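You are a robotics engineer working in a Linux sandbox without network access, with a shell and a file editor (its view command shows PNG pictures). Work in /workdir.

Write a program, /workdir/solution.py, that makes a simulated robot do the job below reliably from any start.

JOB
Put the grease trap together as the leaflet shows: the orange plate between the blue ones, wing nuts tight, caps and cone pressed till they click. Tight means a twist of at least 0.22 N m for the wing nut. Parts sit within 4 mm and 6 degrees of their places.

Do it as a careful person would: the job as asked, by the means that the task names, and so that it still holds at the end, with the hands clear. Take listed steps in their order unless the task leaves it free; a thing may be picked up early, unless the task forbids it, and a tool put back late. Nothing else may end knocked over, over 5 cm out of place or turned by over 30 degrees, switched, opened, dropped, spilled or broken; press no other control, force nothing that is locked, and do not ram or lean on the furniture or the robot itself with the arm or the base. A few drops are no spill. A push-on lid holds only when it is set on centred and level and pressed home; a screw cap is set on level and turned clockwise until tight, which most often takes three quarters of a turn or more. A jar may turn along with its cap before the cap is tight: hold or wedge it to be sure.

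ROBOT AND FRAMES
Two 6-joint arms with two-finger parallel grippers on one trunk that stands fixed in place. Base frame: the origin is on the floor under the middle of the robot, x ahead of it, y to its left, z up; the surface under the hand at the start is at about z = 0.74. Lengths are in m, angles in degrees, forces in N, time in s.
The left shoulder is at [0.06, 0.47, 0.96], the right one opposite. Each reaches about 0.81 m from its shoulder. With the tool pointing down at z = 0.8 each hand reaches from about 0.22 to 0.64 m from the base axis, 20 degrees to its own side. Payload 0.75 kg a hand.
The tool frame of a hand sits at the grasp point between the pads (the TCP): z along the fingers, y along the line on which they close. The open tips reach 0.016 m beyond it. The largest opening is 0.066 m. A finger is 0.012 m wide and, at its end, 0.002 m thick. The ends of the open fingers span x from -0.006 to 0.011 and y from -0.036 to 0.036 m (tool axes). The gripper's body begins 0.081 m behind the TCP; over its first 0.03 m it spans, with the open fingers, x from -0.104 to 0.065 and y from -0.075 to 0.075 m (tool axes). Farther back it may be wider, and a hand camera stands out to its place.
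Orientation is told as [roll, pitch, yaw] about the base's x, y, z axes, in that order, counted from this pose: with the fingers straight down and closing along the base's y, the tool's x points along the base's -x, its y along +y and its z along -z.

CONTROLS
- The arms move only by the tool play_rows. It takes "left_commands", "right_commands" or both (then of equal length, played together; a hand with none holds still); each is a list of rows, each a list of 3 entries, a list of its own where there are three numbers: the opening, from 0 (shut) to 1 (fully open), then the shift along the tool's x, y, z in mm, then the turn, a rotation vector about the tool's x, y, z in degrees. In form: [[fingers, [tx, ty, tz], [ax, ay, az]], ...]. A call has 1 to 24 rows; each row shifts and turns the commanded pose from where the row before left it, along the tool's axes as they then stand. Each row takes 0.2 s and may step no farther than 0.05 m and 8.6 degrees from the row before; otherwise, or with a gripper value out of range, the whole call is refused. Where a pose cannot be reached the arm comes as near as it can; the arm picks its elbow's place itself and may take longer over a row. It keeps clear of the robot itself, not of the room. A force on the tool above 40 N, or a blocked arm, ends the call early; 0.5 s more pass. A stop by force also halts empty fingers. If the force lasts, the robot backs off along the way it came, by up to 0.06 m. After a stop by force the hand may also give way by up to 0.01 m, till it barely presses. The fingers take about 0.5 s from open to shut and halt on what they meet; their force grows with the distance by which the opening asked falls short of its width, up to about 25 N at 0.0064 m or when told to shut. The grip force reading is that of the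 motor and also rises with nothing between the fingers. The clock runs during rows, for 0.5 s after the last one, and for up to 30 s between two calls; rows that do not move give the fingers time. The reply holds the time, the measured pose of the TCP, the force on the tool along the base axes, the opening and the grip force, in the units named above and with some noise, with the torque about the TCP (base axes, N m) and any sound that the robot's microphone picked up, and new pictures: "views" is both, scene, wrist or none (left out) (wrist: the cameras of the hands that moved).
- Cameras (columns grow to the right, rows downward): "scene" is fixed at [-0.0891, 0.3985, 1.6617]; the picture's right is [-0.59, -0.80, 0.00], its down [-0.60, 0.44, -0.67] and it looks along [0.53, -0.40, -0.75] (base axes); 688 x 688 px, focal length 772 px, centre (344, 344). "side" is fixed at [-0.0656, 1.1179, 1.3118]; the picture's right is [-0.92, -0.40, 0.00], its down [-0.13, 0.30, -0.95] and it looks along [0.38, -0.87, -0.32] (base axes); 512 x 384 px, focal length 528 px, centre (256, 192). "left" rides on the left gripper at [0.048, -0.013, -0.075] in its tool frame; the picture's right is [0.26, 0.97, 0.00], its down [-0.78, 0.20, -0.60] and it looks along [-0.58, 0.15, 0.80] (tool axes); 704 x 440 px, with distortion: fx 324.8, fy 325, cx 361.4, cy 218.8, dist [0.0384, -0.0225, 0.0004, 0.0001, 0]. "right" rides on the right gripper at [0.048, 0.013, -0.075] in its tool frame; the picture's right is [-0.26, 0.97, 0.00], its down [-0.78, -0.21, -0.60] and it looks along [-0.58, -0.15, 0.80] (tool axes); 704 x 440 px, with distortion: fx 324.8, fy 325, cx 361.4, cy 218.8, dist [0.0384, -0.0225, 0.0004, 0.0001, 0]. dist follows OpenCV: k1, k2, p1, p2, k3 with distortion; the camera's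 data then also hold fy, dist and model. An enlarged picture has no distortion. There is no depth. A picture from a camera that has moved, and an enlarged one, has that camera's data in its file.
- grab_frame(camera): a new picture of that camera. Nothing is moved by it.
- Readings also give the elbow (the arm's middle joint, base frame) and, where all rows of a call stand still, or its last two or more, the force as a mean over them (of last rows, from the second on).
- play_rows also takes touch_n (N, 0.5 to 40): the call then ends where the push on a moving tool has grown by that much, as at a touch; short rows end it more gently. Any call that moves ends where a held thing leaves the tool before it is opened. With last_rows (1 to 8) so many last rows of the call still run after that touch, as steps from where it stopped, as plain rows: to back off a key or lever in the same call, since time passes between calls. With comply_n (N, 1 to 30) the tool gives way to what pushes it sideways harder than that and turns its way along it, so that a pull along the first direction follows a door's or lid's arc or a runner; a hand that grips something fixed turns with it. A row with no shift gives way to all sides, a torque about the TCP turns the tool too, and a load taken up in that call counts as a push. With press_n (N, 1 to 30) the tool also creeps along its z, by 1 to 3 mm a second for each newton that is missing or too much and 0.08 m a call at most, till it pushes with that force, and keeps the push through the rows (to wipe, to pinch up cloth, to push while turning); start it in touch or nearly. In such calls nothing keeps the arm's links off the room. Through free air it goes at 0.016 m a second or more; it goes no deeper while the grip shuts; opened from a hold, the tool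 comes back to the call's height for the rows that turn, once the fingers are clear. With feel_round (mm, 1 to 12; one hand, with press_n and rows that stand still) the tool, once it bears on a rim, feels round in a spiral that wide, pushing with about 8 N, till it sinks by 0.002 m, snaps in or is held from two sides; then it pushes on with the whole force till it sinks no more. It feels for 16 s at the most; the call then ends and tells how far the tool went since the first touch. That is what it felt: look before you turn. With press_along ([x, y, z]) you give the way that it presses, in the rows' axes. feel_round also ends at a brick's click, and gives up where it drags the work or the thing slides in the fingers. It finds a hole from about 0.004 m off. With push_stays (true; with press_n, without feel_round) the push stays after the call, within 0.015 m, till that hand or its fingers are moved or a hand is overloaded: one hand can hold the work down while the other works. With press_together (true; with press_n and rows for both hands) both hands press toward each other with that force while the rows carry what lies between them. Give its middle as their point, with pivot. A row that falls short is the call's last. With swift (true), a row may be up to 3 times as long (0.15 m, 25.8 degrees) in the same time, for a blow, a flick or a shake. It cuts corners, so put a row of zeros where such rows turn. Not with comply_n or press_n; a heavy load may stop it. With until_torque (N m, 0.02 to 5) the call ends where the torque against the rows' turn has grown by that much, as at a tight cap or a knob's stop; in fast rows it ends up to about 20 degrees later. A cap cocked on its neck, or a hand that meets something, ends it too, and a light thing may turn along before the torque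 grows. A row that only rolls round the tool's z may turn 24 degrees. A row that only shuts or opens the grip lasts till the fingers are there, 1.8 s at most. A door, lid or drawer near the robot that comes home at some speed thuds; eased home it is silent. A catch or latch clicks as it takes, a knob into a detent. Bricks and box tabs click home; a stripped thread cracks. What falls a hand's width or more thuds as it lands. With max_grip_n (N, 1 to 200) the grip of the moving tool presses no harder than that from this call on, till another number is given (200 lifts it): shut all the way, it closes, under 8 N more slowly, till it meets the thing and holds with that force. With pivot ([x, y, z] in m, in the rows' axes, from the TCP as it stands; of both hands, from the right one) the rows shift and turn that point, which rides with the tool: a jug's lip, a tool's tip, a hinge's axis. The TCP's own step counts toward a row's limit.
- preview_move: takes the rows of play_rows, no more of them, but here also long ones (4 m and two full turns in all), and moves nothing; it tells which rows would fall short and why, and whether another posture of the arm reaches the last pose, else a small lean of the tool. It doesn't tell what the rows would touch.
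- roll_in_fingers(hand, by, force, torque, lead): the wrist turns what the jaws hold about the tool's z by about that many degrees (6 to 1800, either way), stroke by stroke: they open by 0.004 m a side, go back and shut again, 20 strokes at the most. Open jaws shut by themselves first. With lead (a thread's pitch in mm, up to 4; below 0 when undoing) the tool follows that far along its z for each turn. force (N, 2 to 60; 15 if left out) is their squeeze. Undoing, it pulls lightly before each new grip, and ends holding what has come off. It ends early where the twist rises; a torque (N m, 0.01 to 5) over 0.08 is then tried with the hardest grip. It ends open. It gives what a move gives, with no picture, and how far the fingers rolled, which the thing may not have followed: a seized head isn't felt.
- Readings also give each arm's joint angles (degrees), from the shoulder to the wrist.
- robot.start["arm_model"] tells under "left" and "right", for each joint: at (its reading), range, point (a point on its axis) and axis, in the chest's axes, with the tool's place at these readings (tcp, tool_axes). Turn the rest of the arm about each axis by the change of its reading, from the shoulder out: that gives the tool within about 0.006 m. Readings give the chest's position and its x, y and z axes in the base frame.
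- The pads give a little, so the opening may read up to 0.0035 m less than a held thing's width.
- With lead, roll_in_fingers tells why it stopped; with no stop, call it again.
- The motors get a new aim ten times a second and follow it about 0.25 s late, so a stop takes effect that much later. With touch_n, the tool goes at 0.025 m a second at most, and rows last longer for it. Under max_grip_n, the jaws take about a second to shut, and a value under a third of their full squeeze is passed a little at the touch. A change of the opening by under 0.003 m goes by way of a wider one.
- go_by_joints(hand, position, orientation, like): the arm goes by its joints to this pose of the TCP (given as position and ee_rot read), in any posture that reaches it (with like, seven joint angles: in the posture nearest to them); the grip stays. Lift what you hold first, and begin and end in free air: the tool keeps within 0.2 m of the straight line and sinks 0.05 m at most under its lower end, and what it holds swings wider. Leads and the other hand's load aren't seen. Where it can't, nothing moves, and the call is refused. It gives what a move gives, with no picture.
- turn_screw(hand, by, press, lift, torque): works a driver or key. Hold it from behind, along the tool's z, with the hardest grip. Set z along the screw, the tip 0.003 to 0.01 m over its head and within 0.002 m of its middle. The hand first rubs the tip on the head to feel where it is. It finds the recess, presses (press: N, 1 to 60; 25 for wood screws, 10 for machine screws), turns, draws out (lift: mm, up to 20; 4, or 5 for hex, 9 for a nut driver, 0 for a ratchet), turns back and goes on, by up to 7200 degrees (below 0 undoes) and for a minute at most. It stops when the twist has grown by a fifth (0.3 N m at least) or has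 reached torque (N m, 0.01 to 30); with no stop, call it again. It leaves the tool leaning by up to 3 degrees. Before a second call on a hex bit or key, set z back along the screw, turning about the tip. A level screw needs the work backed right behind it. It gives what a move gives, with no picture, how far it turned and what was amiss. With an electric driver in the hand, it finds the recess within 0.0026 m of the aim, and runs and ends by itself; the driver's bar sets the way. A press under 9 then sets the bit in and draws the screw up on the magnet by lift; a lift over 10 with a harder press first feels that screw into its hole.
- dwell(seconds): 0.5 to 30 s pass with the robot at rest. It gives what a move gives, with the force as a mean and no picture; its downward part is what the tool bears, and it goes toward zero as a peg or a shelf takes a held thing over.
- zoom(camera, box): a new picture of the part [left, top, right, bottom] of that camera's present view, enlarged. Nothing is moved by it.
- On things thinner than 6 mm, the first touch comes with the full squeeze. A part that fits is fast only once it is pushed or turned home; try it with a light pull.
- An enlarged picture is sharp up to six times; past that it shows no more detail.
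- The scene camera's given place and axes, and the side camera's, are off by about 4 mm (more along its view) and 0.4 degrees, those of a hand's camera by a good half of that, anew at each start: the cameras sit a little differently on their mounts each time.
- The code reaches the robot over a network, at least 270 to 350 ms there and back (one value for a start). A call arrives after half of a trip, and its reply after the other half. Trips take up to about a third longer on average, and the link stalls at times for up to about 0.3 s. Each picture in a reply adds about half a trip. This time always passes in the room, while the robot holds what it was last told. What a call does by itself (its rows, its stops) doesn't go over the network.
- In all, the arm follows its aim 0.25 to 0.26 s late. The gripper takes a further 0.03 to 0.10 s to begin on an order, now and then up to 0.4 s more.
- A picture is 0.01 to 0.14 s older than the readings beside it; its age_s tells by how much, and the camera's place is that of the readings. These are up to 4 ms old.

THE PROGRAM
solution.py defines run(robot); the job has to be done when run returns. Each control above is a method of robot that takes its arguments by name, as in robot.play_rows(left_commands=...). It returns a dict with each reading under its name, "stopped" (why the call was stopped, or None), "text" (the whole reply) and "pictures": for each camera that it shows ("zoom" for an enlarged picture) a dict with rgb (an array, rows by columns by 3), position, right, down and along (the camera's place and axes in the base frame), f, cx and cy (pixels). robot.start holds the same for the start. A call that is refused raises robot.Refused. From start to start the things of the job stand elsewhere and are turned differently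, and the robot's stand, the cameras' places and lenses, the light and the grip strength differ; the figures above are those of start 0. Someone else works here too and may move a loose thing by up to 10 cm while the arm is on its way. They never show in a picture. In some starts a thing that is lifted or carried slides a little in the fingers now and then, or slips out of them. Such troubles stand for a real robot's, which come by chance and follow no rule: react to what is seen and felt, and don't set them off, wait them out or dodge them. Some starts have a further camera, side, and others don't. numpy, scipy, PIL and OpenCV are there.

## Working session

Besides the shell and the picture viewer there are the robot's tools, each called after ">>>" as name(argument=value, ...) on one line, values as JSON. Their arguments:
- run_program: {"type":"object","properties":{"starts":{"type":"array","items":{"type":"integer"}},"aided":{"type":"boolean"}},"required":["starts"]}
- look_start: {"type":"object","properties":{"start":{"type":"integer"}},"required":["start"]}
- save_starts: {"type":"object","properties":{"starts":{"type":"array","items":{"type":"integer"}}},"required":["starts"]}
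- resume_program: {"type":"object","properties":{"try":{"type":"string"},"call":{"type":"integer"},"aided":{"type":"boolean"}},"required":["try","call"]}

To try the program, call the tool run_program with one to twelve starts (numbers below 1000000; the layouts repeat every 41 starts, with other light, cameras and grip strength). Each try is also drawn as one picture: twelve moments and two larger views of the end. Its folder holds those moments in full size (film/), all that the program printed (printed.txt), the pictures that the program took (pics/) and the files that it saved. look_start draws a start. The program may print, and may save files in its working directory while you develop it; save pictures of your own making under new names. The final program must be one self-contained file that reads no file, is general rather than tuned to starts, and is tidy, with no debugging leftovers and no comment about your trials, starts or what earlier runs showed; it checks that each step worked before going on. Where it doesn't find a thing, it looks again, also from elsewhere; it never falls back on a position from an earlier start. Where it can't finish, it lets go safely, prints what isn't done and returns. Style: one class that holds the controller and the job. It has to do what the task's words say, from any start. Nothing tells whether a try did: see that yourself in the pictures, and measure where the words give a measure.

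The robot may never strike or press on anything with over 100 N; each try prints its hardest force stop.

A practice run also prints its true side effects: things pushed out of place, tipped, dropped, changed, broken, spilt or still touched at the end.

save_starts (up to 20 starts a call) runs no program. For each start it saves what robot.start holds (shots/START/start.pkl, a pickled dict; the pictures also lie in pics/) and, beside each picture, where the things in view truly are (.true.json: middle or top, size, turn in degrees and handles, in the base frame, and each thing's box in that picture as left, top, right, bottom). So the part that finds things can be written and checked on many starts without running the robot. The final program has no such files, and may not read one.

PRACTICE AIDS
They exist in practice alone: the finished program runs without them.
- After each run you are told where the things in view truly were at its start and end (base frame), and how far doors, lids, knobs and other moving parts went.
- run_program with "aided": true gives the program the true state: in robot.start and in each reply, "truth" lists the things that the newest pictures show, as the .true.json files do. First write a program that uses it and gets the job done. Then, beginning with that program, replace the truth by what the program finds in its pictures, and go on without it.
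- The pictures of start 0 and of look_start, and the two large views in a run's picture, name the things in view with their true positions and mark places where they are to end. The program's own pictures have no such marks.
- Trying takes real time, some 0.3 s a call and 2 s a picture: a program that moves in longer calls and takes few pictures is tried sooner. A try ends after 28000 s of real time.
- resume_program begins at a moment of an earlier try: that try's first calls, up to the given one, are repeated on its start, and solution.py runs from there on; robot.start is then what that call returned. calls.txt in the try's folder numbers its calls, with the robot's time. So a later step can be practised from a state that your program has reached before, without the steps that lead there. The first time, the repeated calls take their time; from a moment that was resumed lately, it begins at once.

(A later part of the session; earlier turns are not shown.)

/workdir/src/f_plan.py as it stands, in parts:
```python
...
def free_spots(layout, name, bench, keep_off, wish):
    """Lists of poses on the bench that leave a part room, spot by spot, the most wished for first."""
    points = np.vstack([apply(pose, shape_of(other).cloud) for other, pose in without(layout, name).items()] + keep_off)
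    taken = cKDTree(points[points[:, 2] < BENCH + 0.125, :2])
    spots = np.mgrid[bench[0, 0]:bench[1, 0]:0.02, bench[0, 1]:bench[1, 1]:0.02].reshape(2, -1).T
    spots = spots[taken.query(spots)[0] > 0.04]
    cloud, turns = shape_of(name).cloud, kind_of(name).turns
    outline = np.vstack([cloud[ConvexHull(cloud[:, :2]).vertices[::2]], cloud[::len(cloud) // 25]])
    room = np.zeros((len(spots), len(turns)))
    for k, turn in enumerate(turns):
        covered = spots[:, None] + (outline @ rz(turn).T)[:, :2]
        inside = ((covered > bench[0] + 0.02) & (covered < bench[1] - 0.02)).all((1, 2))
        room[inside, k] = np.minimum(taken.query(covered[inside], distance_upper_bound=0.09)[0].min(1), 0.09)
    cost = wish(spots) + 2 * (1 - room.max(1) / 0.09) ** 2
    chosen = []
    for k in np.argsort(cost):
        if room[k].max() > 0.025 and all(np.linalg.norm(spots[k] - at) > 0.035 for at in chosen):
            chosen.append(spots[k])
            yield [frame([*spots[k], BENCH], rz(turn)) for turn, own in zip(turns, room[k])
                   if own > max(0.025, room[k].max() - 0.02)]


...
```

```bash
cd /workdir && cat src/g_core.py src/h_look.py
```

```text
class Setback(Exception):
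    """A step did not come off."""


class GreaseTrapJob:
    """The controller and the job.

    One Kalman filter holds the errors of the arms' readings and of the poses of the cameras and things.
    `tool` is where a hand truly is, `read` what its motors tell and `aim` what they were told.
    """

    def __init__(self, robot):
        self.robot = robot
        self.state, self.cov = np.zeros(0), np.zeros((0, 0))
        self.bodies, self.lenses, self.arms, self.sounds = {}, {}, {}, []
        for name, picture in robot.start["pictures"].items():
            self.lenses[name] = view_of(picture)
        for name in self.lenses.keys() - set(HANDS):
            self.add(name + " camera", self.lenses[name].pose, spread([0.004, 0.004, 0.007], 0.4))
        for hand in HANDS:
            read = self.read_pose(robot.start, hand)
            mount = inv(read) @ self.lenses[hand].pose
            errors = np.r_[np.radians([1, 1, 1, 2.2, 2.2, 2.2]), np.radians([0.08, 0.15, 0.6, 0.4]), 0.009, 0.006, 0.005]
            self.arms[hand] = Record(read=read, aim=read, bias=np.zeros(6), grip=1.0, adrift=True, mount=mount,
                                     rows=self.enrol(np.diag(errors)), local=self.enrol(LOCAL_ERROR),
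                                     mount_known=False, calibrated=False, parked=False)
            self.add(hand + " camera", mount, spread([0.0025, 0.0025, 0.003], 0.25), hand)
        self.take_readings(robot.start)
        for name in THINGS:
            self.add(name, UPRIGHT, FIND_ERROR)
        self.lost, self.fallen, self.seated, self.bench = set(THINGS), set(), [], None
        self.way, self.hauled = None, False

    # ------------------------------------------------------------ the filter

    def enrol(self, root):
        """Adds unknowns to the filter and returns their rows."""
        n = len(self.state)
        self.state, self.cov = np.r_[self.state, np.zeros(len(root))], block_diag(self.cov, root @ root.T)
        return np.arange(n, len(self.state))

    def add(self, name, place, root, holder=None):
        """Enters a body afresh, at a place on its holder or in the room."""
        rows = self.bodies[name].rows if name in self.bodies else self.enrol(root)
        self.cov[rows], self.cov[:, rows] = 0, 0
        self.bodies[name] = Record(place=place, holder=holder, rows=rows)
        self.doubt(name, root)

    def doubt(self, name, root):
        """Widens a body's uncertainty, along its own axes."""
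        rows = self.bodies[name].rows
        self.cov[np.ix_(rows, rows)] += root @ root.T

    def arm_errors(self, hand, q):
        """Errors of the joint readings (degrees), and a further shift and turn of the tool."""
        arm = self.arms[hand]
        x = self.state[arm.rows]
        flex = np.r_[0, x[6:10], 0] * weight_torques(chain(hand, q))
        return np.degrees(x[:6] + flex), self.state[arm.local] + np.r_[x[10:], 0, 0, 0]

    def tool(self, hand):
        q = self.arms[hand].q
        offsets, rest = self.arm_errors(hand, q)
        pose = chain(hand, q + offsets).tool
        return twist(rest, pose[:3, 3]) @ pose

    def readings_for(self, hand, tool):
        offsets, rest = self.arm_errors(hand, joints_for(hand, tool))
        return joints_for(hand, twist(-rest, tool[:3, 3]) @ tool) - offsets

    def pose(self, name):
        if name in HANDS:
            return self.tool(name)
        body = self.bodies[name]
        return self.pose(body.holder) @ body.place if body.holder else body.place

    def layout(self):
        return {name: self.pose(name) for name in THINGS if not {name, self.bodies[name].holder} & self.lost}

    def held_by(self, hand):
        return next((name for name in SEATS if self.bodies[name].holder == hand), None)

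    def gain(self, name, pivot):
        """How the filter's unknowns shift and turn a hand or body about the pivot."""
        gain = np.zeros((6, len(self.state)))
        if name in HANDS:
            arm = self.arms[name]
            joints = chain(name, arm.q)
            J = jacobian(joints)
            gain[:, arm.rows] = np.c_[J, (J * weight_torques(joints))[:, 1:5], np.eye(6, 3)]
            gain[:, arm.local] = np.eye(6)
            return carried(frame(joints.tool[:3, 3]), pivot) @ gain
        if name is None:
            return gain
        gain[:, self.bodies[name].rows] = carried(self.pose(name), pivot)
        return gain + self.gain(self.bodies[name].holder, pivot)

    def learn(self, gain, prior, found):
        """The Kalman update for a fit of gain @ unknowns that began with this prior."""
        shared = self.cov @ gain.T
        self.state += shared @ np.linalg.solve(prior, found.step)
        self.cov -= shared @ np.linalg.solve(np.eye(6) + found.information @ prior, found.information) @ shared.T
        self.cov = (self.cov + self.cov.T) / 2
        for body in self.bodies.values():
            body.place = body.place @ twist(self.state[body.rows], np.zeros(3))
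            self.state[body.rows] = 0

    def hand_over(self, name, holder):
        """Lets a body ride on another holder from now on, or on none."""
        body, pose = self.bodies[name], self.pose(name)
        gain = self.gain(body.holder, pose[:3, 3]) - self.gain(holder, pose[:3, 3])
        change = np.eye(len(self.state))
        change[body.rows] += carried(pose, pose[:3, 3]).T @ gain
        self.cov = change @ self.cov @ change.T
        body.holder, body.place = holder, inv(self.pose(holder)) @ pose if holder else pose

    # ------------------------------------------------------------ talking to the robot

    @staticmethod
    def read_pose(reply, hand):
        return frame(reply[hand + "_position"],
                     Rotation.from_euler("xyz", reply[hand + "_ee_rot"], degrees=True).as_matrix() @ DOWN)

    def note_pose(self, hand, read):
        """Takes in a hand's new reading; what was learnt about its local error fades as it moves."""
        arm = self.arms[hand]
        step = difference(read, arm.read)
        keep = math.exp(-max(np.linalg.norm(step[:3]) / 0.15 + np.linalg.norm(step[3:]) / 1.2 - 0.005, 0))
        self.state[arm.local] *= keep
        self.cov[arm.local] *= keep
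        self.cov[:, arm.local] *= keep
        self.cov[np.ix_(arm.local, arm.local)] += (1 - keep ** 2) * LOCAL_ERROR ** 2
        arm.read, arm.q = read, joints_for(hand, read)

    def take_readings(self, reply):
        for hand, arm in self.arms.items():
            self.note_pose(hand, self.read_pose(reply, hand))
            arm.opening = reply[hand + "_opening"]
            arm.load = np.r_[reply[hand + "_wrist_force"], reply[hand + "_torque"]]

    def call(self, control, **arguments):
        try:
            reply = getattr(self.robot, control)(**arguments)
        except self.robot.Refused as refusal:
            raise Setback(f"{control} was refused: {refusal}") from None
        if "left_position" in reply:
            self.take_readings(reply)
        return reply

    def anchor(self, hand):
        """Ties the command, which a stop leaves unknown, to a known pose again."""
        arm = self.arms[hand]
        if arm.adrift:
            aim = drawn_in(hand, chain(hand, arm.q + arm.bias).tool)
            angles = Rotation.from_matrix(aim[:3, :3] @ DOWN).as_euler("xyz", degrees=True)
            self.call("go_by_joints", hand=hand, position=aim[:3, 3].tolist(), orientation=angles.tolist())
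            arm.aim, arm.adrift = aim, False

    def rows_through(self, hand, aims):
        """Rows that take the command through these poses."""
        arm, rows = self.arms[hand], []
        for aim in aims:
            start, gap = arm.aim, difference(aim, arm.aim)
            count = int(max(np.linalg.norm(gap[:3]) / 0.048, np.linalg.norm(gap[3:]) / 0.145)) + 1
            for k in range(1, count + 1):
                pose = aim if k == count else blend(start, aim, k / count)
                step, arm.aim = inv(arm.aim) @ pose, pose
                rows.append([arm.grip, (step[:3, 3] * 1000).tolist(), np.degrees(turn_of(step[:3, :3])).tolist()])
        return rows

    def play(self, aims, rest=0, **options):
        """Takes each hand's command through its list of poses; returns why that was cut short, or None."""
        rows = {hand: self.rows_through(hand, path) for hand, path in aims.items()}
        count = max(max(map(len, rows.values())) + rest, 1)
        for hand, own in rows.items():
            own += [[self.arms[hand].grip, [0, 0, 0], [0, 0, 0]]] * (count - len(own))
        for first in range(0, count, 24):
            reply = self.call("play_rows", **{hand + "_commands": own[first:first + 24] for hand, own in rows.items()},
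                              **options)
            if reply["stopped"]:
                for hand in aims:
                    self.arms[hand].aim, self.arms[hand].adrift = self.arms[hand].read, True
                return reply["stopped"]
        return None

    def set_opening(self, opening, *hands):
        for hand in hands:
            self.arms[hand].grip = min(opening / WIDEST, 1.0)
        self.play({hand: [] for hand in hands})

    # ------------------------------------------------------------ moving soft joints

    def friction(self, hand, q):
        """How far (degrees) each joint trails its command as it creeps."""
        weight = np.abs(weight_torques(chain(hand, q)))
        return np.array([0.1, 0.09 * weight[1] + 0.05, 0.06 * weight[2] + 0.12, 0.1, 0.12, 0.1])

    def drive(self, paths, rest=1, free=True, push=None):
        """Runs hands through lists of true poses, a row for each, leading the joints by their lag.

        In free air it learns that lag anew. `push` is a force (N) for the hands to exert on the way.
        """
        aims, first, sense = {}, {}, {}
        for hand, poses in paths.items():
            arm = self.arms[hand]
            qs = np.array([arm.q] + [self.readings_for(hand, pose) for pose in poses])
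            speeds = np.r_[qs[2:] - qs[:-2], np.zeros((1, 6))] / 2
            aims[hand], first[hand], sense[hand] = [], arm.q, np.zeros(6)
            for before, q, speed in zip(qs, qs[1:], speeds):
                sense[hand] = np.clip(sense[hand] + (q - before) / 0.1, -1, 1)
                lead = arm.bias + sense[hand] * self.friction(hand, q) + speed * SLUGGISH
                if push is not None:
                    lead = lead + np.degrees(jacobian(chain(hand, q))[:3].T @ push / STIFFNESS)
                aims[hand].append(drawn_in(hand, chain(hand, q + lead).tool))
        stopped = self.play(aims, rest)
        if stopped:
            raise Setback(f"the move was stopped: {stopped}")
        for hand in paths if free else ():
            arm = self.arms[hand]
            friction, lag = self.friction(hand, arm.q), wrap(joints_for(hand, arm.aim) - arm.q)
            moving = (np.abs(sense[hand]) > 0.99) & (np.abs(arm.q - first[hand]) > 0.12)
            bias = np.where(moving, lag - sense[hand] * friction, np.clip(arm.bias, lag - friction, lag + friction))
            arm.bias = arm.bias + 0.8 * (bias - arm.bias)

    def glide(self, hand, goal, step=0.015, **options):
        """Moves a hand along a straight line, easing in and out."""
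        start = self.tool(hand)
        gap = difference(goal, start)
        count = int(max(np.linalg.norm(gap[:3]), np.linalg.norm(gap[3:]) * 0.2) * 1.5 / step) + 1
        self.drive({hand: [blend(start, goal, share) for share in eased(count)]}, **options)

    def settle(self, hand, goal, tolerance=0.0008, point=PAD):
        """Brings a hand to a pose, and corrects it till a point that rides on it is within the tolerance."""
        for _ in range(5):
            miss = apply(goal, point) - apply(self.tool(hand), point)
            if np.linalg.norm(miss * [1, 1, 0.5]) < tolerance:
                break
            self.glide(hand, goal)

    def travel(self, hand, goal):
        """Takes a hand and its load to a pose by a way that is clear."""
        arm, held = self.arms[hand], self.held_by(hand)
        self.anchor(hand)
        load = [apply(self.bodies[held].place, shape_of(held).cloud)] if held else []
        legs = plan_route(without(self.layout(), held), hand, self.tool(hand), goal,
                          max(arm.opening, arm.grip * WIDEST), load)
        if legs is None:
            raise Setback(f"there is no clear way for the {hand} hand")
        poses = []
        for leg in legs:
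            marks = eased(int(0.8 * len(leg)) + 1) * (len(leg) - 1.001)
            poses += [blend(leg[int(mark)], leg[int(mark) + 1], mark % 1) for mark in marks]
        arm.parked = False
        self.drive({hand: poses}, rest=2)
    # ------------------------------------------------------------ looking

    def robot_pieces(self, hand):
        arm, tool = self.arms[hand], self.tool(hand)
        return ([apply(tool, piece) for piece in finger_pieces(arm.opening) + body_pieces(hand)]
                + link_pieces(chain(hand, joints_for(hand, tool))))

    def lens(self, camera):
        """A camera's whole view as it now stands, with the robot blotted out."""
        view = Record(**vars(self.lenses[camera]))
        view.blind = np.zeros_like(view.blind)
        return self.place_view(view, camera)

    def place_view(self, view, camera):
        view.pose = self.pose(camera + " camera")
        for hand in HANDS:
            if hand == camera:
                blot(view, self.robot_pieces(hand)[:6], 4 if self.arms[hand].mount_known else 16)
            else:
                blot(view, self.robot_pieces(hand), int(0.006 * view.f / distance(view.pose, self.tool(hand))) + 2)
        return view

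    def picture(self, camera, points=None):
        """A new picture from a camera, enlarged round the points if there are any."""
        lens = self.lenses[camera]
        low, high = np.zeros(2), lens.size
        if points is not None:
            pixels = project(self.lens(camera), points)
            half = np.minimum(max(np.max(np.ptp(pixels, axis=0) / lens.size) / 2, 1 / 12), 0.5) * lens.size
            middle = np.clip((pixels.min(0) + pixels.max(0)) / 2, half, lens.size - half)
            low, high = middle - half, middle + half
        reply = self.call("zoom", camera=camera, box=[int(v) for v in (*low, *high)])
        view = view_of(reply["pictures"]["zoom"])
        if camera in HANDS:
            self.note_pose(camera, view.pose @ inv(self.arms[camera].mount))
            if not self.arms[camera].mount_known and self.arms[camera].opening > WIDEST - 0.001:
                self.arms[camera].mount_known = self.measure(view, camera, camera).good
        return self.place_view(view, camera)

    def measure(self, view, camera, name, slack=None):
        """Fits a thing, or the camera's own open fingers, in a picture, and learns from a good fit.

        `slack` allows for the thing having moved; it is drawn on only if the thing isn't found without.
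        """
        shape, pose = OPEN_FINGERS if name in HANDS else shape_of(name), self.pose(name)
        pivot = apply(pose, PAD if name in HANDS else shape.middle)
        view.pose = self.pose(camera + " camera")
        gain = self.gain(name, pivot) - self.gain(camera + " camera", pivot)
        others = [] if name in HANDS else [(shape_of(n), p) for n, p in without(self.layout(), name).items()]
        tries = []
        for root in [np.zeros((6, 6))] + ([] if slack is None else [slack]):
            extra = carried(pose, pivot) @ root
            prior = gain @ self.cov @ gain.T + SIGHT_ERROR ** 2 + extra @ extra.T
            found = fit([view], shape, pose, np.linalg.cholesky(prior), others, pivot)
            found.surprise = found.step @ np.linalg.solve(prior, found.step)
            found.good = found.count >= 30 and found.match > 0.45 and found.surprise < 30
            tries.append((found.good, found.match - 0.06 * len(tries), found, prior, root))
            if found.count < 30 or (found.good and found.match > 0.62):
                break
        _, _, found, prior, root = max(tries, key=lambda one: one[:2])
        if found.good:
            if root.any():
                self.doubt(name, root)
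            self.learn(gain, prior, found)
        return found

    def look(self, camera, *names, points=None):
        """Measures these things in a new picture, after the big ones that tell where the camera is."""
        view = self.picture(camera, points)
        marks = [name for name in ("tank", "lid", "rack") if name not in names and name in self.layout()
                 and self.bodies[name].holder not in HANDS]
        return {name: self.measure(view, camera, name, self.slack_of(name) if name in names else None)
                for name in (*marks, *names)}

    def slack_of(self, name):
        """How a thing may have moved unnoticed: slid in the fingers, or been nudged."""
        body = self.bodies[name]
        if body.holder in HANDS:
            return carried(inv(body.place) @ frame(PAD), np.zeros(3)) @ SLIDE
        return NUDGE

    def check(self, camera, name):
        """Measures a loose thing and those round it; one that is not in its place counts as lost."""
        layout = self.layout()
        near = [n for n in layout if n != name and not self.bodies[n].holder and distance(layout[n], layout[name]) < 0.14
                and n not in ("tank", "lid", "rack")]
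        fits = self.look(camera, name, *near)
        self.lost |= {n for n, found in fits.items() if not self.bodies[n].holder and found.count > 60 and found.match < 0.25}
        if not fits[name].good:
            self.lost.add(self.bodies[name].holder or name)
        if self.lost:
            raise Setback("not where it was: " + ", ".join(sorted(self.lost)))

    def corners_of(self, name, margin=0.01):
        return box_round(shape_of(name), self.pose(name), margin)
```

```bash
cd /workdir && cat src/i_find.py src/j_handle.py src/k_job.py; cat dev/devjob.py dev/lib.py solution.py
```

```text
    # ------------------------------------------------------------ finding things

    def viewpoints(self):
        """Names one camera after another, once it is ready to show the bench."""
        free = [hand for hand in HANDS if not self.held_by(hand)]
        for hand in free:
            self.park(hand)
        yield from sorted(self.lenses.keys() - set(HANDS))
        for hand in free[::-1]:
            for pose in LOOKOUTS[hand]:
                self.travel(hand, pose)
                yield hand
            self.park(hand)

    def figures(self, name):
        """The ways in which a thing may stand or lie on the bench, with what rides on it."""
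        loads = [{n: body.place for n, body in self.bodies.items() if body.holder == name}]
        if name == "rack" and not self.layout().keys() & set(RACKED) and self.bench is None:
            loads = [dict(zip(np.array(RACKED)[order], RACK_SLOTS)) for order in ([0, 1, 2], [0, 2, 1])]
        for riders in loads:
            shape = joined((shape_of(name), np.eye(4)), *[(shape_of(n), place) for n, place in riders.items()])
            for rest, period in RESTS[name.split()[0]][:None if name in self.fallen else 1]:
                yield Record(shape=shape, rest=rest, period=period, riders=riders)

    def confirm(self, view, camera, name, figure, guess):
        """Enters a thing near a guess if an enlarged picture bears that out."""
        shape, others = figure.shape, [(shape_of(n), pose) for n, pose in self.layout().items()]
        gain = self.gain(camera + " camera", guess[:3, 3])
        root = np.linalg.cholesky(gain @ self.cov @ gain.T + FIND_ERROR ** 2)
        rough = fit([view], shape, guess, root, others, rounds=2)
        if rough.match < 0.33:
            return False
        close = self.picture(camera, box_round(shape, rough.pose))
        ways = (0, 180) if name in ("tank", "lid") else (0,)
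        best = max((fit([close], shape, frame(guess[:3, 3], rz(way) @ guess[:3, :3]), root, others) for way in ways),
                   key=lambda found: found.match)
        if best.match < 0.5 or best.count < 40:
            return False
        level = frame([*best.pose[:2, 3], BENCH], rz(heading(best.pose @ inv(figure.rest)))) @ figure.rest
        self.add(name, level, carried(inv(frame(axes=level[:3, :3])), np.zeros(3)) @ FIND_ERROR)
        for rider, place in figure.riders.items():
            self.add(rider, place, SEAT_ERROR, name)
        self.lost -= {name, *figure.riders}
        for own in (name, *figure.riders):
            self.measure(close, camera, own)
        return True

    def spot(self, view, camera, name):
        """Searches a picture for a lost thing, first round its last place."""
        view = Record(**vars(view) | {"pose": self.pose(camera + " camera"), "blind": view.blind.copy()})
        blot(view, [apply(pose, shape_of(n).points) for n, pose in self.layout().items()], 1)
        last = self.pose(name)[:2, 3]
        for area in ([last + [[-0.13], [0.13]]] if self.bench is not None else []) + [WORK_AREA]:
            guesses = [(guess.score, guess.pose, figure) for figure in self.figures(name)
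                       for guess in search(view, figure.shape, figure.period, area, figure.rest)]
            for _, pose, figure in sorted(guesses, key=lambda g: -g[0])[:3]:
                if self.confirm(view, camera, name, figure, pose):
                    return True
        return False

    def find_lost(self):
        """Looks for all that is lost, from one viewpoint after another."""
        for camera in self.viewpoints():
            view = self.picture(camera)
            for name in self.layout():
                if name in ("tank", "lid", "rack"):
                    self.measure(view, camera, name)
            for name in THINGS:
                if name in self.lost and not self.bodies[name].holder:
                    self.spot(view, camera, name)
            if not self.lost:
                return
        raise Setback("these can't be found: " + ", ".join(sorted(self.lost)))

    def survey(self):
        """Finds the things and the bench's edges."""
        for hand in HANDS:
            self.picture(hand)
        self.find_lost()
        near = SHOULDER[hand_at(IN_END, self.pose("tank"))]
        if np.subtract(*[np.linalg.norm(self.pose(nut)[:3, 3] - near) for nut in ("nut in", "nut out")]) > 0:
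            self.bodies["nut in"], self.bodies["nut out"] = self.bodies["nut out"], self.bodies["nut in"]
        for hand in HANDS:
            self.park(hand)
        view, layout = self.picture("scene"), self.layout()
        points = {name: apply(pose, shape_of(name).points) for name, pose in layout.items()}
        blot(view, points.values(), 3)
        feet = np.vstack([own[own[:, 2] < BENCH + 0.003, :2] for own in points.values()])
        area = np.array([feet.min(0), [points["tank"][:, 0].max(), feet[:, 1].max()]])
        self.bench = np.array([[bench_edge(view, area, 0, -1), bench_edge(view, area, 1, -1)],
                               [area[1, 0], bench_edge(view, area, 1, 1)]])
    # ------------------------------------------------------------ handling parts

    def park(self, hand):
        """Takes an empty hand out of the way and out of the scene camera's view of the bench."""
        arm = self.arms[hand]
        if not arm.parked:
            arm.grip = 1.0
            self.travel(hand, out_of_view(hand, self.lenses["scene"]))
            arm.parked = True

    def clear_for(self, hand):
        """Parks the other hand; a hand's first outing begins with a look from a safe height to learn its errors."""
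        self.park(OTHER[hand])
        if not self.arms[hand].calibrated:
            self.travel(hand, LOOKOUTS[hand][0])
            self.look(hand)
            self.arms[hand].calibrated = True

    def take(self, plan):
        """Picks a part up in the planned grip."""
        name, hand, part = plan.name, plan.hand, kind_of(plan.name)
        self.clear_for(hand)
        expected = self.pose(name)
        clear = self.corners_of(name, 0)[:, 2].max() - apply(expected @ plan.grip, TIPS)[:, 2].min() + 0.007
        self.arms[hand].grip = 1.0
        self.travel(hand, drawn_in(hand, lifted(expected @ plan.grip, clear + 0.028), REACH))
        self.check(hand, name)
        goal = self.pose(name) @ plan.grip
        self.arms[hand].grip = wide_for(plan.width) / WIDEST
        self.settle(hand, lifted(goal, clear), 0.002)
        self.settle(hand, goal, 0.0012)
        self.set_opening(0, hand)
        if not -0.005 < self.arms[hand].opening - plan.width < 0.002:
            raise Setback(f"the fingers missed the {name}")
        self.hand_over(name, hand)
        self.bodies[name].place = squared_up(self.bodies[name].place, plan.grip)
        self.doubt(name, carried(inv(self.bodies[name].place) @ frame(PAD), np.zeros(3)) @ GRIP_ERROR)
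        self.glide(hand, lifted(self.tool(hand), part.rise), 0.012, rest=2)
        self.look(hand, name)

    def lower(self, hand, goal, depth, step=0.003):
        """Lowers a hand along the upright through a pose, to that depth under it at most, till it bears.

        Returns how high over the pose it came to rest.
        """
        height = self.tool(hand)[2, 3] - goal[2, 3]
        while height > -depth:
            height = max(height - step, -depth)
            self.drive({hand: [lifted(goal, height)]}, free=False)
            if self.tool(hand)[2, 3] - goal[2, 3] > height + 0.005:
                break
        return self.tool(hand)[2, 3] - goal[2, 3]

    def let_go(self, plan, holder=None):
        """Eases off, opens the fingers and lifts them clear of the part."""
        name, hand = plan.name, plan.hand
        self.drive({hand: [self.tool(hand)]}, free=False)
        self.hand_over(name, holder)
        self.set_opening(plan.width + 2 * GAP_TO_LEAVE, hand)
        tool = self.tool(hand)
        clear = self.corners_of(name, 0)[:, 2].max() - apply(tool, TIPS)[:, 2].min() + 0.008
        self.glide(hand, lifted(tool, clear), 0.008)
        self.arms[hand].grip = 1.0
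        self.travel(hand, drawn_in(hand, lifted(tool, clear + 0.025), REACH))

    def shift(self, plan):
        """Moves a part to another spot on the bench."""
        name, hand = plan.name, plan.hand
        self.take(plan)
        self.travel(hand, lifted(plan.goal @ inv(self.bodies[name].place), kind_of(name).rise))
        self.look(hand, name)
        goal = plan.goal @ inv(self.bodies[name].place)
        self.glide(hand, lifted(goal, 0.004))
        self.lower(hand, goal, 0.009)
        self.let_go(plan)
        pose = self.pose(name)
        self.add(name, frame([*pose[:2, 3], BENCH], rz(heading(pose))), spread([0.003, 0.003, 0.0003], [0.1, 0.1, 3]))
        self.look(hand, name)

    def haul(self, plan):
        """Draws the tank along its way with both hands, its near edge lifted so that it can't tip."""
        for hand in HANDS:
            if not self.arms[hand].calibrated:
                self.clear_for(hand)
        for hand, hold in plan.holds.items():
            self.arms[hand].grip = 1.0
            self.travel(hand, drawn_in(hand, lifted(self.pose("tank") @ hold, 0.05), REACH))
            self.check(hand, "tank")
            self.arms[hand].grip = wide_for(WALL) / WIDEST
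            self.settle(hand, lifted(self.pose("tank") @ hold, 0.022), 0.002)
            self.settle(hand, self.pose("tank") @ hold, 0.0012)
        self.set_opening(0, *HANDS)
        start, holds = self.pose("tank"), {hand: inv(self.pose("tank")) @ self.tool(hand) for hand in HANDS}
        here, lag, raise_by = start, np.zeros(6), 0.014
        self.drive({hand: [lifted(start @ hold, raise_by * s) for s in eased(4)] for hand, hold in holds.items()}, free=False)
        for goal in plan.way[1:] + plan.way[-1:] * 2:
            before, here = here, twist(lag, goal[:3, 3]) @ goal
            self.drive({hand: [lifted(blend(before, here, s) @ hold, raise_by) for s in np.arange(1, 5) / 4]
                        for hand, hold in holds.items()}, free=False)
            tank = level_pose([self.tool(hand)[:3, 3] for hand in HANDS], [holds[hand][:3, 3] for hand in HANDS])
            lag = np.clip(lag + 0.6 * difference(goal, tank), [-0.03] * 3 + [-0.15] * 3, [0.03] * 3 + [0.15] * 3)
        self.drive({hand: [blend(lifted(here, raise_by), tank, s) @ hold for s in eased(5)] for hand, hold in holds.items()}, free=False)
        self.drive({hand: [self.tool(hand)] for hand in HANDS}, free=False)
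        tank = level_pose([self.tool(hand)[:3, 3] for hand in HANDS], [holds[hand][:3, 3] for hand in HANDS])
        self.set_opening(wide_for(WALL), *HANDS)
        self.add("tank", tank, spread([0.004, 0.004, 0.0003], [0.05, 0.05, 2]))
        for hand in HANDS:
            self.glide(hand, lifted(self.tool(hand), 0.045), 0.008)
            self.set_opening(WIDEST, hand)
            self.look(hand, "tank")

    def insert(self, plan):
        """Brings the held part over its seat and lets it down into it."""
        name, hand, part, host = plan.name, plan.hand, kind_of(plan.name), SEATS[plan.name].host
        place = inv(self.pose(host)) @ plan.goal

        def goal():
            return self.pose(host) @ place @ inv(self.bodies[name].place)

        self.travel(hand, lifted(goal(), part.entry))
        self.look(hand, host, name)
        point = apply(self.bodies[name].place, np.zeros(3))
        self.settle(hand, lifted(goal(), part.gate + 0.008), 0.002, point)
        self.look(hand, host, name)
        self.look("scene", host, name, points=np.vstack([self.corners_of(name), apply(self.pose(host) @ place, [0, 0, part.gate])]))
        self.settle(hand, lifted(goal(), part.gate + 0.004), 0.0007, point)
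        height = self.lower(hand, lifted(goal(), part.gate), min(0.012, part.gate - 0.002))
        if height > -0.004:
            print("stuck", height)
        else:
            self.glide(hand, lifted(goal(), 0.003), 0.008, free=False) if part.gate > 0.03 else None
            height = self.lower(hand, goal(), 0.009)
        print(name, "rests at", height)
        return place
    # ------------------------------------------------------------ the job

    def make_way(self):
        """Moves one part that is in the tank's way or would end up out of reach, or else hauls the tank."""
        layout = self.layout()
        self.way = self.way or plan_haul(layout, self.bench)
        if self.way is None:
            raise Setback("the tank can't be brought within reach")
        loose = [name for name in SEATS if name not in RACKED and name not in self.seated]
        blocking = [name for name in loose if gap_to({name: layout[name]}, self.way.swept, 0.012) < 0]
        later = without(layout, *blocking) | {"tank": self.way.way[-1]}
        moving = blocking + [name for name in loose if name not in blocking and not can_fit(later, name)]
        for name in moving:
            plan = plan_staging(layout, name, self.bench, without(later, *moving), [self.way.swept])
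            if plan:
                return self.shift(plan)
        if blocking:
            raise Setback(f"there is no room for the {blocking[0]}")
        self.haul(self.way)
        self.hauled = True

    def fit_next(self):
        """Fits the part whose turn it is, or first brings it within reach."""
        name, layout = next(name for name in SEATS if name not in self.seated), self.layout()
        plan = plan_fitting(layout, name)
        if plan:
            self.take(plan)
            self.insert(plan)
            self.seated.append(name)
            return
        plan = plan_staging(layout, name, self.bench, without(layout, name), [])
        if plan is None:
            raise Setback(f"the {name} can't be taken up")
        self.shift(plan)

    def advance(self):
        if self.lost:
            self.way = None
            self.find_lost()
        elif self.hauled:
            self.fit_next()
        else:
            self.make_way()
from lib import *
KNOWN=('stopped','text','clock','pictures','truth','taken','chest')
class Dev(V.GreaseTrapJob):
    def __init__(s,robot,state=None):
        s.f=open('log.txt','w',buffering=1); s.n=0; s.npic=0; s.t0=time.time(); s.truth=[]; s.im=None; s.clock=0
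        if robot.start.get('clock',0)>0:
            key=f"{robot.start['clock']:.1f}"; c=[f for f in sorted(glob.glob('/workdir/runs/*/cp_*.pkl')) if f'_t{key}_' in f]
            state=min(c[::-1],key=lambda f:round(sum(np.linalg.norm(pickle.load(open(f,'rb'))['arms'][h].read[:3,3]-robot.start[h+'_position']) for h in V.HANDS)+(f'_t{key}_' not in f)*.001,4))
            s.way,s.hauled=None,False; print('resuming',state)
        if state:
            s.robot=robot; s.__dict__.update(pickle.load(open(state,'rb'))); s.take_readings(robot.start) if 'left_position' in robot.start else None
        else: super().__init__(robot)
    def say(s,*a): print(f'[{s.n} t{s.clock:.0f} r{time.time()-s.t0:.0f}]',*a,file=s.f)
    def checkpoint(s,tag,**extra):
        s.flush(); s.call('dwell',seconds=.5)
        d={k:v for k,v in s.__dict__.items() if k not in('robot','f','t0','im') and k[0]!='_'}; d.update(extra)
        pickle.dump(d,open(f'cp_{s.n}_t{s.clock:.1f}_{tag.replace(" ","_")}.pkl','wb')); s.say('CHECKPOINT',tag)
    def call(s,control,**a):
        s.n+=1
        r=super().call(control,**a); s.clock=r.get('clock',s.clock)
        if r.get('truth') and control in('zoom','grab_frame'): s.truth=r['truth']
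        odd={k:v for k,v in r.items() if not k.startswith(('left_','right_','left joints','right joints')+KNOWN) and 'times' not in k}
        if odd or r['stopped']: s.say('  !!',control,r['stopped'],odd)
        return r
    def flush(s):
        if s.im is not None:
            cv2.imwrite(s.imname,s.im,[1,88]); s.im=None; v=s._view
            pickle.dump(dict(name=s.imname,png=cv2.imencode('.png',v.rgb)[1],blind=cv2.imencode('.png',v.blind)[1],f=v.f,centre=v.centre,pose=v.pose,layout=s._layout,fits=s._fits),open('views.pkl','ab'))
    def picture(s,camera,points=None):
        s.flush(); s.npic+=1; s.imname=f'v{s.npic:03d}_{camera}.jpg'
        v=super().picture(camera,points); s.im=v.rgb[:,:,::-1].copy()
        e=cv2.morphologyEx(v.blind,cv2.MORPH_GRADIENT,np.ones((2,2),np.uint8))>0; s.im[e]=(255,0,255)
        s.say('picture',s.imname); s._view=v; s._layout=s.layout(); s._fits={}; return v
    def measure(s,view,camera,name,slack=None):
        f=super().measure(view,camera,name,slack)
        if s.im is not None: view.pose=s.pose(camera+' camera'); s._layout=s.layout(); s._fits[name]=f.match
        if f.count>=12:
            t=''
            if name not in V.HANDS:
                P=s.pose(name); sh=V.shape_of(name); c=V.apply(P,(sh.low+sh.high)/2)
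                c_=[x for x in s.truth if NAMES.get(x['name'])==name.split()[0]]
                if c_:
                    x=min(c_,key=lambda x:np.linalg.norm(x['centre']-c)); t=f"| est-true {(c-x['centre'])*1000} yaw {V.wrap(V.heading(P)-x['yaw'],180):.0f} lean {V.lean_of(P):.1f}/{x['tilt']}"
                if s.im is not None:
                    view.pose=s.pose(camera+' camera'); draw(view,sh,P,[(V.shape_of(n),p) for n,p in V.without(s.layout(),name).items()],im=s.im,col=(0,255,255) if f.good else (0,0,255))
            s.say(f'   {name:10s} {"ok " if f.good else "BAD"} m{f.match:.2f} n{f.count} s{f.surprise:.0f} step {f.step[:3]*1000} {np.degrees(f.step[3:])}',t)
        return f
    def drive(s,paths,**k):
        super().drive(paths,**k)
        for h,p in paths.items():
            d=V.difference(s.tool(h),p[-1]); a=s.arms[h]
            s.say(f' drive {h[0]} {len(p):2d} to {p[-1][:3,3].round(3)} miss {d[:3]*1000} {np.degrees(d[3:]).round(1)} F {a.load[:3]} op {a.opening*1000:.1f}',k if k else '')
    def set_opening(s,o,*hands):
        super().set_opening(o,*hands); s.say(' opening',round(o*1000,1),[round(s.arms[h].opening*1000,1) for h in hands])
    def survey_by_truth(s):
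        sys.path.insert(0,'/workdir/tmp'); import lays
        t=[x for x in s.robot.start['truth']]; best=min(range(41),key=lambda st:sum(min(np.linalg.norm(np.subtract(x['centre'],y['centre'])) for y in lays.D[st]) for x in t))
        L=lays.layout(best)
        for n,T in L.items(): s.add(n,T,V.spread([.003,.003,.0003],[.05,.05,1.5]))
        s.lost=set()
        xt,yt=L['tank'][:2,3]; s.bench=np.array([[xt-.29,yt-.70],[xt+.12,yt+.70]])
    def confirm(s,view,camera,name,figure,guess):
        s.say('  confirm',name,camera,guess[:3,3].round(3),round(V.heading(guess)))
        r=super().confirm(view,camera,name,figure,guess); s.say('  ->',r); return r
    def report(s):
        t=[x for x in s.robot.start.get('truth',[])]+list(s.truth)
        for n,P in s.layout().items():
            sh=V.shape_of(n); c=V.apply(P,sh.middle); c_=[x for x in t if NAMES.get(x['name'])==n.split()[0]]
            x=min(c_,key=lambda x:np.linalg.norm(x['centre']-c)) if c_ else None
            s.say(f'REPORT {n:10s}',P[:3,3].round(3),round(V.heading(P)),'' if x is None else f"est-true {(c-x['centre'])*1000} yaw {V.wrap(V.heading(P)-x['yaw']):.0f}")
        s.say('bench',s.bench.round(3).tolist(),'expected',(s.pose('tank')[:2,3]+np.array([[-.29,-.7],[.075,.7]])).round(3).tolist())
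    def shift(s,p): s.say('SHIFT',p.name,p.hand,p.goal[:3,3].round(3),'tilt',round(180-V.lean_of(p.goal@p.grip))); super().shift(p)
    def take(s,p): s.say('TAKE',p.name,p.hand,'tilt',round(180-V.lean_of(p.goal@p.grip)),f'cost {p.cost:.1f}'); super().take(p)
    def haul(s,p): s.checkpoint('haul'); s.say('HAUL',p.way[-1][:3,3]); super().haul(p)
    def insert(s,p): s.say('INSERT',p.name); super().insert(p)
    def find_lost(s): s.say('FIND',s.lost); super().find_lost()
import sys,glob,types,pickle,json,time,os
import numpy as np, cv2
sys.path.insert(0,'/workdir/dev')
np.set_printoptions(precision=2,suppress=True,linewidth=170)
def source():
    parts=[open(f).read().strip('\n') for f in sorted(glob.glob('/workdir/src/*.py'))]
    return ''.join(('\n\n' if p[0]==' ' else '\n\n\n')+p for p in parts).lstrip('\n')+'\n'
V=types.ModuleType('V'); _src=source(); _f=f'/tmp/src_{os.getpid()}.py'; open(_f,'w').write(_src); exec(compile(_src,_f,'exec'),V.__dict__)
NAMES={'grease trap tank':'tank','trap lid':'lid','scrap basket':'basket','baffle plate':'baffle','weir plate':'weir','standpipe':'pipe','pipe cap':'cap','vent cap':'vent','inlet cone':'cone','wing nut':'nut','slotted drying block':'rack'}
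def truth(things):
    out=[(NAMES[t['name']],V.frame([*t['centre'][:2],t['foot_top_z'][0]],V.rz(t['yaw']))) for t in things if t['name'] in NAMES and NAMES[t['name']]!='rack']
    out=[(n,T) for k,(n,T) in enumerate(out) if not any(m==n and np.linalg.norm(U[:3,3]-T[:3,3])<.01 for m,U in out[:k])]
    b=[T for n,T in out if n=='baffle']
    if len(b)==2: out.append(('rack',V.shifted(b[0],[0,0,-.008])))
    return out
def draw(view,shape,T,others=(),im=None,col=(0,255,255),scale=1):
    if im is None: im=cv2.resize(view.rgb[:,:,::-1],None,fx=scale,fy=scale,interpolation=cv2.INTER_CUBIC)
    c=V.contour(view,shape,T,others,count=900)
    for p in c.pixel:
        x,y=np.rint((p+.5)*scale-.5).astype(int); im[y,x]=col
        if x+1<im.shape[1]: im[y,x+1]=col
    return im
def montage(ims,cols,out='/workdir/tmp/m.png',W=2000):
    h=max(i.shape[0] for i in ims); w=max(i.shape[1] for i in ims); rows=(len(ims)+cols-1)//cols
    M=np.zeros((rows*h,cols*w,3),np.uint8)
    for k,i in enumerate(ims):
        r,c=divmod(k,cols); M[r*h:r*h+i.shape[0],c*w:c*w+i.shape[1]]=i
    if M.shape[1]>W: s=W/M.shape[1]; M=cv2.resize(M,None,fx=s,fy=s,interpolation=cv2.INTER_AREA)
    cv2.imwrite(out,M)
def views(run):
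    f=open(f'/workdir/runs/{run}/views.pkl','rb'); out=[]
    while True:
        try: d=pickle.load(f)
        except EOFError: return out
        rgb=cv2.imdecode(d['png'],1)
        out.append(V.Record(name=d['name'],rgb=rgb,smooth=cv2.GaussianBlur(rgb.astype(np.float32),(0,0),.8),blind=cv2.imdecode(d['blind'],0),f=d['f'],centre=d['centre'],pose=d['pose'],size=np.array(rgb.shape[1::-1]),layout=d['layout'],fits=d['fits']))
import sys; sys.path.insert(0,'/workdir/dev')
from devjob import *
def run(robot):
    J=Dev(robot)
    try:
        if J.bench is None: J.survey(); J.checkpoint('surveyed')
        bad=0
        while not J.hauled and bad<3:
            try: J.advance()
            except V.Setback as e:
                J.say('SETBACK',e); bad+=1
                if not J.lost: break
        J.checkpoint('hauled')
    finally: J.flush()
```

```bash
cd /workdir && sed -i 's|cloud\[::len(cloud) // 25\]|cloud[::len(cloud) // 25 + 1]|' src/f_plan.py && ls runs/019_start1 runs/019_start2 | grep cp_ ; tail -5 runs/019_start1/calls.txt; cat runs/019_start1/log.txt | tail -80
```

```text
cp_20_t55.4_surveyed.pkl
cp_21_t61.0_surveyed.pkl
89 221.2 s play_rows
90 222.6 s play_rows
91 224.7 s play_rows
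92 226.6 s play_rows
93 227.0 s zoom
[39 t97 r189]  drive l  1 to [0.42 0.3  0.8 ] miss [2.56 0.56 6.25] [-0.2 -0.7 -0.1] F [-1.   0.9 20.9] op 11.4 {'free': False}
[40 t99 r192]  drive l  1 to [0.43 0.31 0.81] miss [-0.    0.08  0.38] [-0.1 -0.1 -0.1] F [ 0.3 -1.3  5.6] op 11.4 {'free': False}
[41 t100 r194]  opening 20.4 [20.1]
[42 t102 r196]  drive l  4 to [0.43 0.31 0.83] miss [-0.73  0.89 -3.06] [0.3 0.4 0.1] F [ 0.6 -0.6 -6.8] op 20.1 
[43 t104 r198]  drive l  3 to [0.43 0.31 0.86] miss [ 1.48 -0.08  0.91] [-0.2 -0.3 -0.1] F [ 4.  -1.  -4.5] op 65.3 {'rest': 2}
[44 t104 r201] picture v019_left.jpg
[44 t104 r201]    tank       ok  m0.87 n82 s3 step [ 0.79 -1.11 -0.2 ] [-0.06  0.09  0.19] | est-true [ 8.77 -6.14  0.12] yaw 0 lean 0.0/0
[44 t104 r201]    rack       ok  m0.74 n241 s4 step [0.25 0.53 0.08] [-0.01  0.17 -0.18] | est-true [ 8.74 -5.88 -0.04] yaw -0 lean 0.0/0
[44 t104 r202]    basket     ok  m0.75 n396 s25 step [-2.69 -1.39  0.32] [-0.61  0.59 -0.16] | est-true [ 8.86 -4.46 -0.15] yaw -0 lean 0.3/0
[44 t104 r204] SHIFT pipe right [ 0.33 -0.69  0.74] tilt 10
[44 t104 r204] TAKE pipe right tilt 10 cost 0.1
[46 t117 r219]  drive l 35 to [0.1  0.67 0.96] miss [0.33 0.35 2.93] [ 0.4  0.1 -0.3] F [ 0.9  6.5 -0.3] op 65.3 {'rest': 2}
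[48 t124 r230]  drive r 25 to [ 0.33 -0.12  0.99] miss [-0.31  0.02 -5.2 ] [-0.5  0.6  0. ] F [-7.1 -7.8 -2.4] op 66.0 {'rest': 2}
[49 t124 r232] picture v020_right.jpg
[49 t124 r233]    tank       ok  m0.73 n477 s4 step [-5.97  8.54  4.23] [ 1.79 -0.76 -2.29] | est-true [ 9.06 -5.65 -0.  ] yaw -0 lean 0.0/0
[49 t124 r233]    lid        ok  m0.81 n266 s3 step [-0.99 -0.77  1.37] [-0.11 -0.02 -0.02] | est-true [ 9.25 -6.47  0.45] yaw -0 lean 0.0/0
[49 t124 r233]    rack       ok  m0.79 n61 s1 step [-0.35  0.09 -0.37] [-0.    0.    0.05] 
[50 t129 r238]  drive r  9 to [0.4  0.01 0.88] miss [-1.08  0.14 -3.04] [-0.   0.3 -0.3] F [ -6.5 -10.7  -0.8] op 66.0 {'rest': 2}
[51 t129 r240] picture v021_right.jpg
[51 t129 r240]    tank       ok  m0.88 n135 s2 step [ 0.15 -1.69  1.33] [-0.22 -0.36 -0.21] | est-true [ 8.97 -5.55  0.04] yaw -0 lean 0.0/0
[51 t129 r241]    rack       ok  m0.79 n245 s1 step [-0.66  0.35 -0.01] [-0.04  0.02  0.06] | est-true [ 9.28 -5.52  0.08] yaw -0 lean 0.0/0
[51 t129 r241]    pipe       ok  m0.65 n305 s11 step [ 0.65 -1.74 -1.14] [ 0.05 -0.04  0.05] | est-true [ 8.54 -5.93 -0.01] yaw 58 lean 0.0/0
[52 t132 r244]  drive r  3 to [0.4  0.01 0.85] miss [ 0.4  -1.5  -0.65] [-0.6 -0.3  0.3] F [-0.3  0.6  2.4] op 44.9 
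[53 t134 r246]  drive r  2 to [0.4  0.01 0.83] miss [0.65 0.36 0.63] [ 0.3  0.3 -0.2] F [0.4 1.3 3.5] op 44.9 
[54 t135 r248]  opening 0 [31.1]
[55 t137 r252]  drive r  4 to [0.4  0.01 0.86] miss [-0.17 -0.64 -1.8 ] [-0.  -0.   0.1] F [ 1.1 -0.2 -6.3] op 31.1 {'rest': 2}
[56 t137 r254] picture v022_right.jpg
[56 t137 r254]    tank       ok  m0.89 n102 s1 step [-0.15 -0.1   1.08] [-0.05 -0.12 -0.12] | est-true [ 8.64 -5.38  0.24] yaw -0 lean 0.0/0
[56 t137 r255]    rack       ok  m0.79 n211 s0 step [-0.41  0.18  0.01] [-0.    0.01  0.04] | est-true [ 9.04 -5.47  0.19] yaw -0 lean 0.0/0
[56 t137 r255]    pipe       ok  m0.62 n346 s1 step [ 0.56  0.03 -0.72] [-0.64 -0.1   0.33] | est-true [ 8.81 -5.93 -1.19] yaw 58 lean 0.6/0
[58 t150 r278]  drive r 45 to [ 0.33 -0.69  0.86] miss [ 0.14 -2.83  5.74] [-0.8 -0.8 -0. ] F [ 1.2 -0.5  3.7] op 31.1 {'rest': 2}
[59 t150 r282] picture v023_right.jpg
[59 t150 r282]    lid        ok  m0.61 n67 s3 step [-3.56  2.32 -3.18] [-0.18  0.3  -0.17] | est-true [ 8.35 -6.38  0.48] yaw -0 lean 0.0/0
[59 t150 r283]    pipe       ok  m0.62 n342 s0 step [ 0.05 -0.03 -0.05] [ 0.07 -0.    0.05] | est-true [ 5.88 -5.99  0.22] yaw 59 lean 1.2/1
[60 t154 r289]  drive r  4 to [ 0.33 -0.69  0.84] miss [ 0.3  -0.65  1.22] [-0.3 -0.1 -0.1] F [ 1.2 -0.8  3.9] op 31.1 
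[61 t155 r291]  drive r  1 to [ 0.33 -0.69  0.83] miss [ 0.62 -0.71  0.39] [-0.1 -0.1 -0. ] F [ 0.6 -1.   4. ] op 31.1 {'free': False}
[62 t156 r294]  drive r  1 to [ 0.33 -0.69  0.83] miss [ 1.02 -0.32  0.97] [-0.1 -0.1 -0.1] F [ 1.6 -0.4  3.1] op 31.1 {'free': False}
[63 t158 r297]  drive r  1 to [ 0.33 -0.69  0.83] miss [ 2.64 -1.81  3.21] [-0.4 -0.5 -0.2] F [-0.3  0.6 11.3] op 31.1 {'free': False}
[64 t159 r300]  drive r  1 to [ 0.33 -0.69  0.82] miss [ 3.57 -2.59  6.15] [-0.7 -0.9 -0.2] F [-3.2  2.7 16.9] op 31.1 {'free': False}
[65 t160 r303]  drive r  1 to [ 0.33 -0.69  0.83] miss [ 0.21 -0.08  0.5 ] [ 0.1 -0.1  0. ] F [ 0.9 -0.4  0.8] op 31.1 {'free': False}
[66 t162 r305]  opening 39.0 [38.9]
[67 t164 r307]  drive r  4 to [ 0.33 -0.69  0.85] miss [ 0.49  1.79 -2.78] [0.2 0.2 0.1] F [ 0.  -0.9 -6. ] op 38.9 
[68 t165 r310]  drive r  3 to [ 0.33 -0.69  0.88] miss [0.27 1.09 0.28] [-0.1 -0.1 -0.1] F [ 0.2 -0.4 -6.8] op 66.2 {'rest': 2}
[69 t165 r312] picture v024_right.jpg
[69 t165 r313]    lid        ok  m0.74 n71 s2 step [ 0.69 -0.18 -0.26] [-0.13  0.12 -0.33] | est-true [ 8.36 -6.35  0.49] yaw -0 lean 0.0/0
[69 t165 r314]    pipe       ok  m0.60 n312 s2 step [-3.27  1.91 -0.51] [ 0.25 -0.1   0.43] | est-true [ 7.99 -7.67  0.55] yaw 58 lean 0.0/0
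[69 t165 r320] SHIFT cap right [ 0.48 -0.27  0.74] tilt 20
[69 t165 r320] TAKE cap right tilt 20 cost 0.9
[72 t187 r344]  drive r 41 to [ 0.4  -0.07  0.81] miss [ 0.83  0.42 -2.89] [-0.7  0.5  0. ] F [-0.3 -0.1  3.7] op 66.2 {'rest': 2}
[73 t187 r347] picture v025_right.jpg
[73 t187 r347]    tank       ok  m0.95 n44 s1 step [-1.2   0.06 -0.99] [-0.06  0.27  0.17] | est-true [ 9.22 -5.47  0.26] yaw -0 lean 0.0/0
[73 t187 r347]    cap        ok  m0.90 n108 s0 step [-0.   -0.18 -0.22] [ 0.02  0.02 -0.31] | est-true [ 9.31 -5.58  0.23] yaw 0 lean 0.0/0
[73 t187 r347]    cone       ok  m0.78 n135 s1 step [ 0.05 -0.03 -0.09] [-0.13 -0.11 -0.49] | est-true [ 8.84 -6.22 -0.03] yaw 17 lean 0.0/0
[73 t187 r348]    nut in     ok  m0.85 n152 s1 step [ 0.06 -0.14  0.26] [-0.09  0.03  0.04] | est-true [ 9.37 -6.08 -0.12] yaw 1 lean 0.0/0
[74 t190 r350]  drive r  3 to [ 0.4  -0.07  0.78] miss [ 0.03 -1.62 -2.05] [-0.3  0.1 -0.3] F [2.2 2.6 1.7] op 54.9 
[75 t191 r353]  drive r  2 to [ 0.4  -0.07  0.76] miss [ 0.47 -0.78  0.16] [-0.1  0.1 -0.4] F [-5.1 -7.1  3.5] op 54.9 
[76 t193 r356]  opening 0 [39.8]
[77 t196 r361]  drive r  5 to [ 0.4  -0.07  0.79] miss [-0.16  1.31  1.86] [ 0.5  0.  -0.1] F [ 1.9  2.1 -5. ] op 39.8 {'rest': 2}
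[78 t196 r363] picture v026_right.jpg
[78 t196 r363]    tank       ok  m0.91 n48 s4 step [ 0.51 -1.36 -0.8 ] [-0.29  0.3  -0.17] | est-true [ 9.2  -5.56  0.26] yaw -0 lean 0.0/0
[78 t196 r363]    cap        ok  m0.94 n117 s2 step [ 1.1  -0.36 -0.2 ] [0.92 0.8  0.  ] | est-true [ 8.25 -5.38 -0.36] yaw -0 lean 1.8/1
[81 t211 r397]  drive r 42 to [ 0.49 -0.28  0.79] miss [ 0.43 -0.25 -0.39] [-0.2  0.1 -0.4] F [2.1 1.  2.5] op 39.8 {'rest': 2}
[82 t211 r399] picture v027_right.jpg
[82 t211 r400]    tank       ok  m0.72 n112 s18 step [-2.85 -3.71  2.84] [ 0.24 -0.11  0.06] | est-true [ 8.98 -5.69  0.3 ] yaw -0 lean 0.0/0
[82 t211 r400]    lid        BAD m0.88 n136 s32 step [ 1.15  2.41 -2.06] [-0.03 -0.16 -0.04] | est-true [ 9.29 -6.75  0.5 ] yaw -0 lean 0.0/0
[82 t211 r400]    cap        ok  m0.92 n117 s0 step [-0.06 -0.06 -0.03] [ 0.    0.11 -0.01] | est-true [11.02 -3.82 -2.2 ] yaw -1 lean 0.7/1
[83 t214 r405]  drive r  3 to [ 0.49 -0.28  0.76] miss [-0.68 -0.49  2.51] [ 0.1  0.  -0. ] F [2.  1.2 3.2] op 39.8 
[84 t215 r408]  drive r  1 to [ 0.49 -0.28  0.76] miss [-0.58 -1.55 -0.79] [-0.3 -0.2  0.3] F [-5.5 -2.8  3.1] op 39.8 {'free': False}
[85 t216 r410]  drive r  1 to [ 0.49 -0.28  0.76] miss [-1.7  -1.37 -1.43] [-0.2  0.1  0.4] F [-6.8 -1.7  3.4] op 39.8 {'free': False}
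[86 t217 r412]  drive r  1 to [ 0.49 -0.28  0.76] miss [ 0.27 -0.47  1.05] [-0.1 -0.1  0.3] F [-6.5 -2.4  6.7] op 39.8 {'free': False}
[87 t219 r415]  drive r  1 to [ 0.49 -0.28  0.75] miss [1.93 0.37 3.92] [ 0.1 -0.5  0. ] F [ 0.7 -1.4  9.6] op 39.8 {'free': False}
[88 t220 r418]  drive r  1 to [ 0.49 -0.28  0.75] miss [2.12 0.38 6.53] [ 0.2 -0.5  0. ] F [-5.9 -2.9 14.6] op 39.8 {'free': False}
[89 t221 r420]  drive r  1 to [ 0.49 -0.28  0.76] miss [0.1  0.19 0.29] [-0.  -0.1  0.2] F [6.9 2.3 1.3] op 39.8 {'free': False}
[90 t223 r422]  opening 48.8 [48.7]
[91 t225 r425]  drive r  5 to [ 0.49 -0.28  0.78] miss [-1.05 -2.73 -3.05] [-0.6 -0.   0.5] F [ 0.6  0.  -4.9] op 48.7 
[92 t227 r427]  drive r  3 to [ 0.49 -0.28  0.8 ] miss [0.54 0.55 0.57] [-0.  -0.2 -0.1] F [ 1.8  0.1 -5.5] op 65.8 {'rest': 2}
[93 t227 r430] picture v028_right.jpg
[93 t227 r430]    tank       ok  m0.71 n122 s19 step [-1.25 -1.82  4.22] [0.25 0.14 0.15] | est-true [ 8.9  -5.76  0.34] yaw -0 lean 0.0/0
[93 t227 r430]    lid        BAD m0.27 n244 s3 step [ 1.48 -0.01 -0.7 ] [ 0.02 -0.09  0.05] | est-true [ 9.16 -6.77  0.5 ] yaw -0 lean 0.0/0
[93 t227 r430]    cap        ok  m0.80 n107 s23 step [-0.72  0.33 -3.3 ] [ 0.13 -0.57 -0.06] | est-true [10.38 -3.97 -0.28] yaw -1 lean 0.0/0
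```

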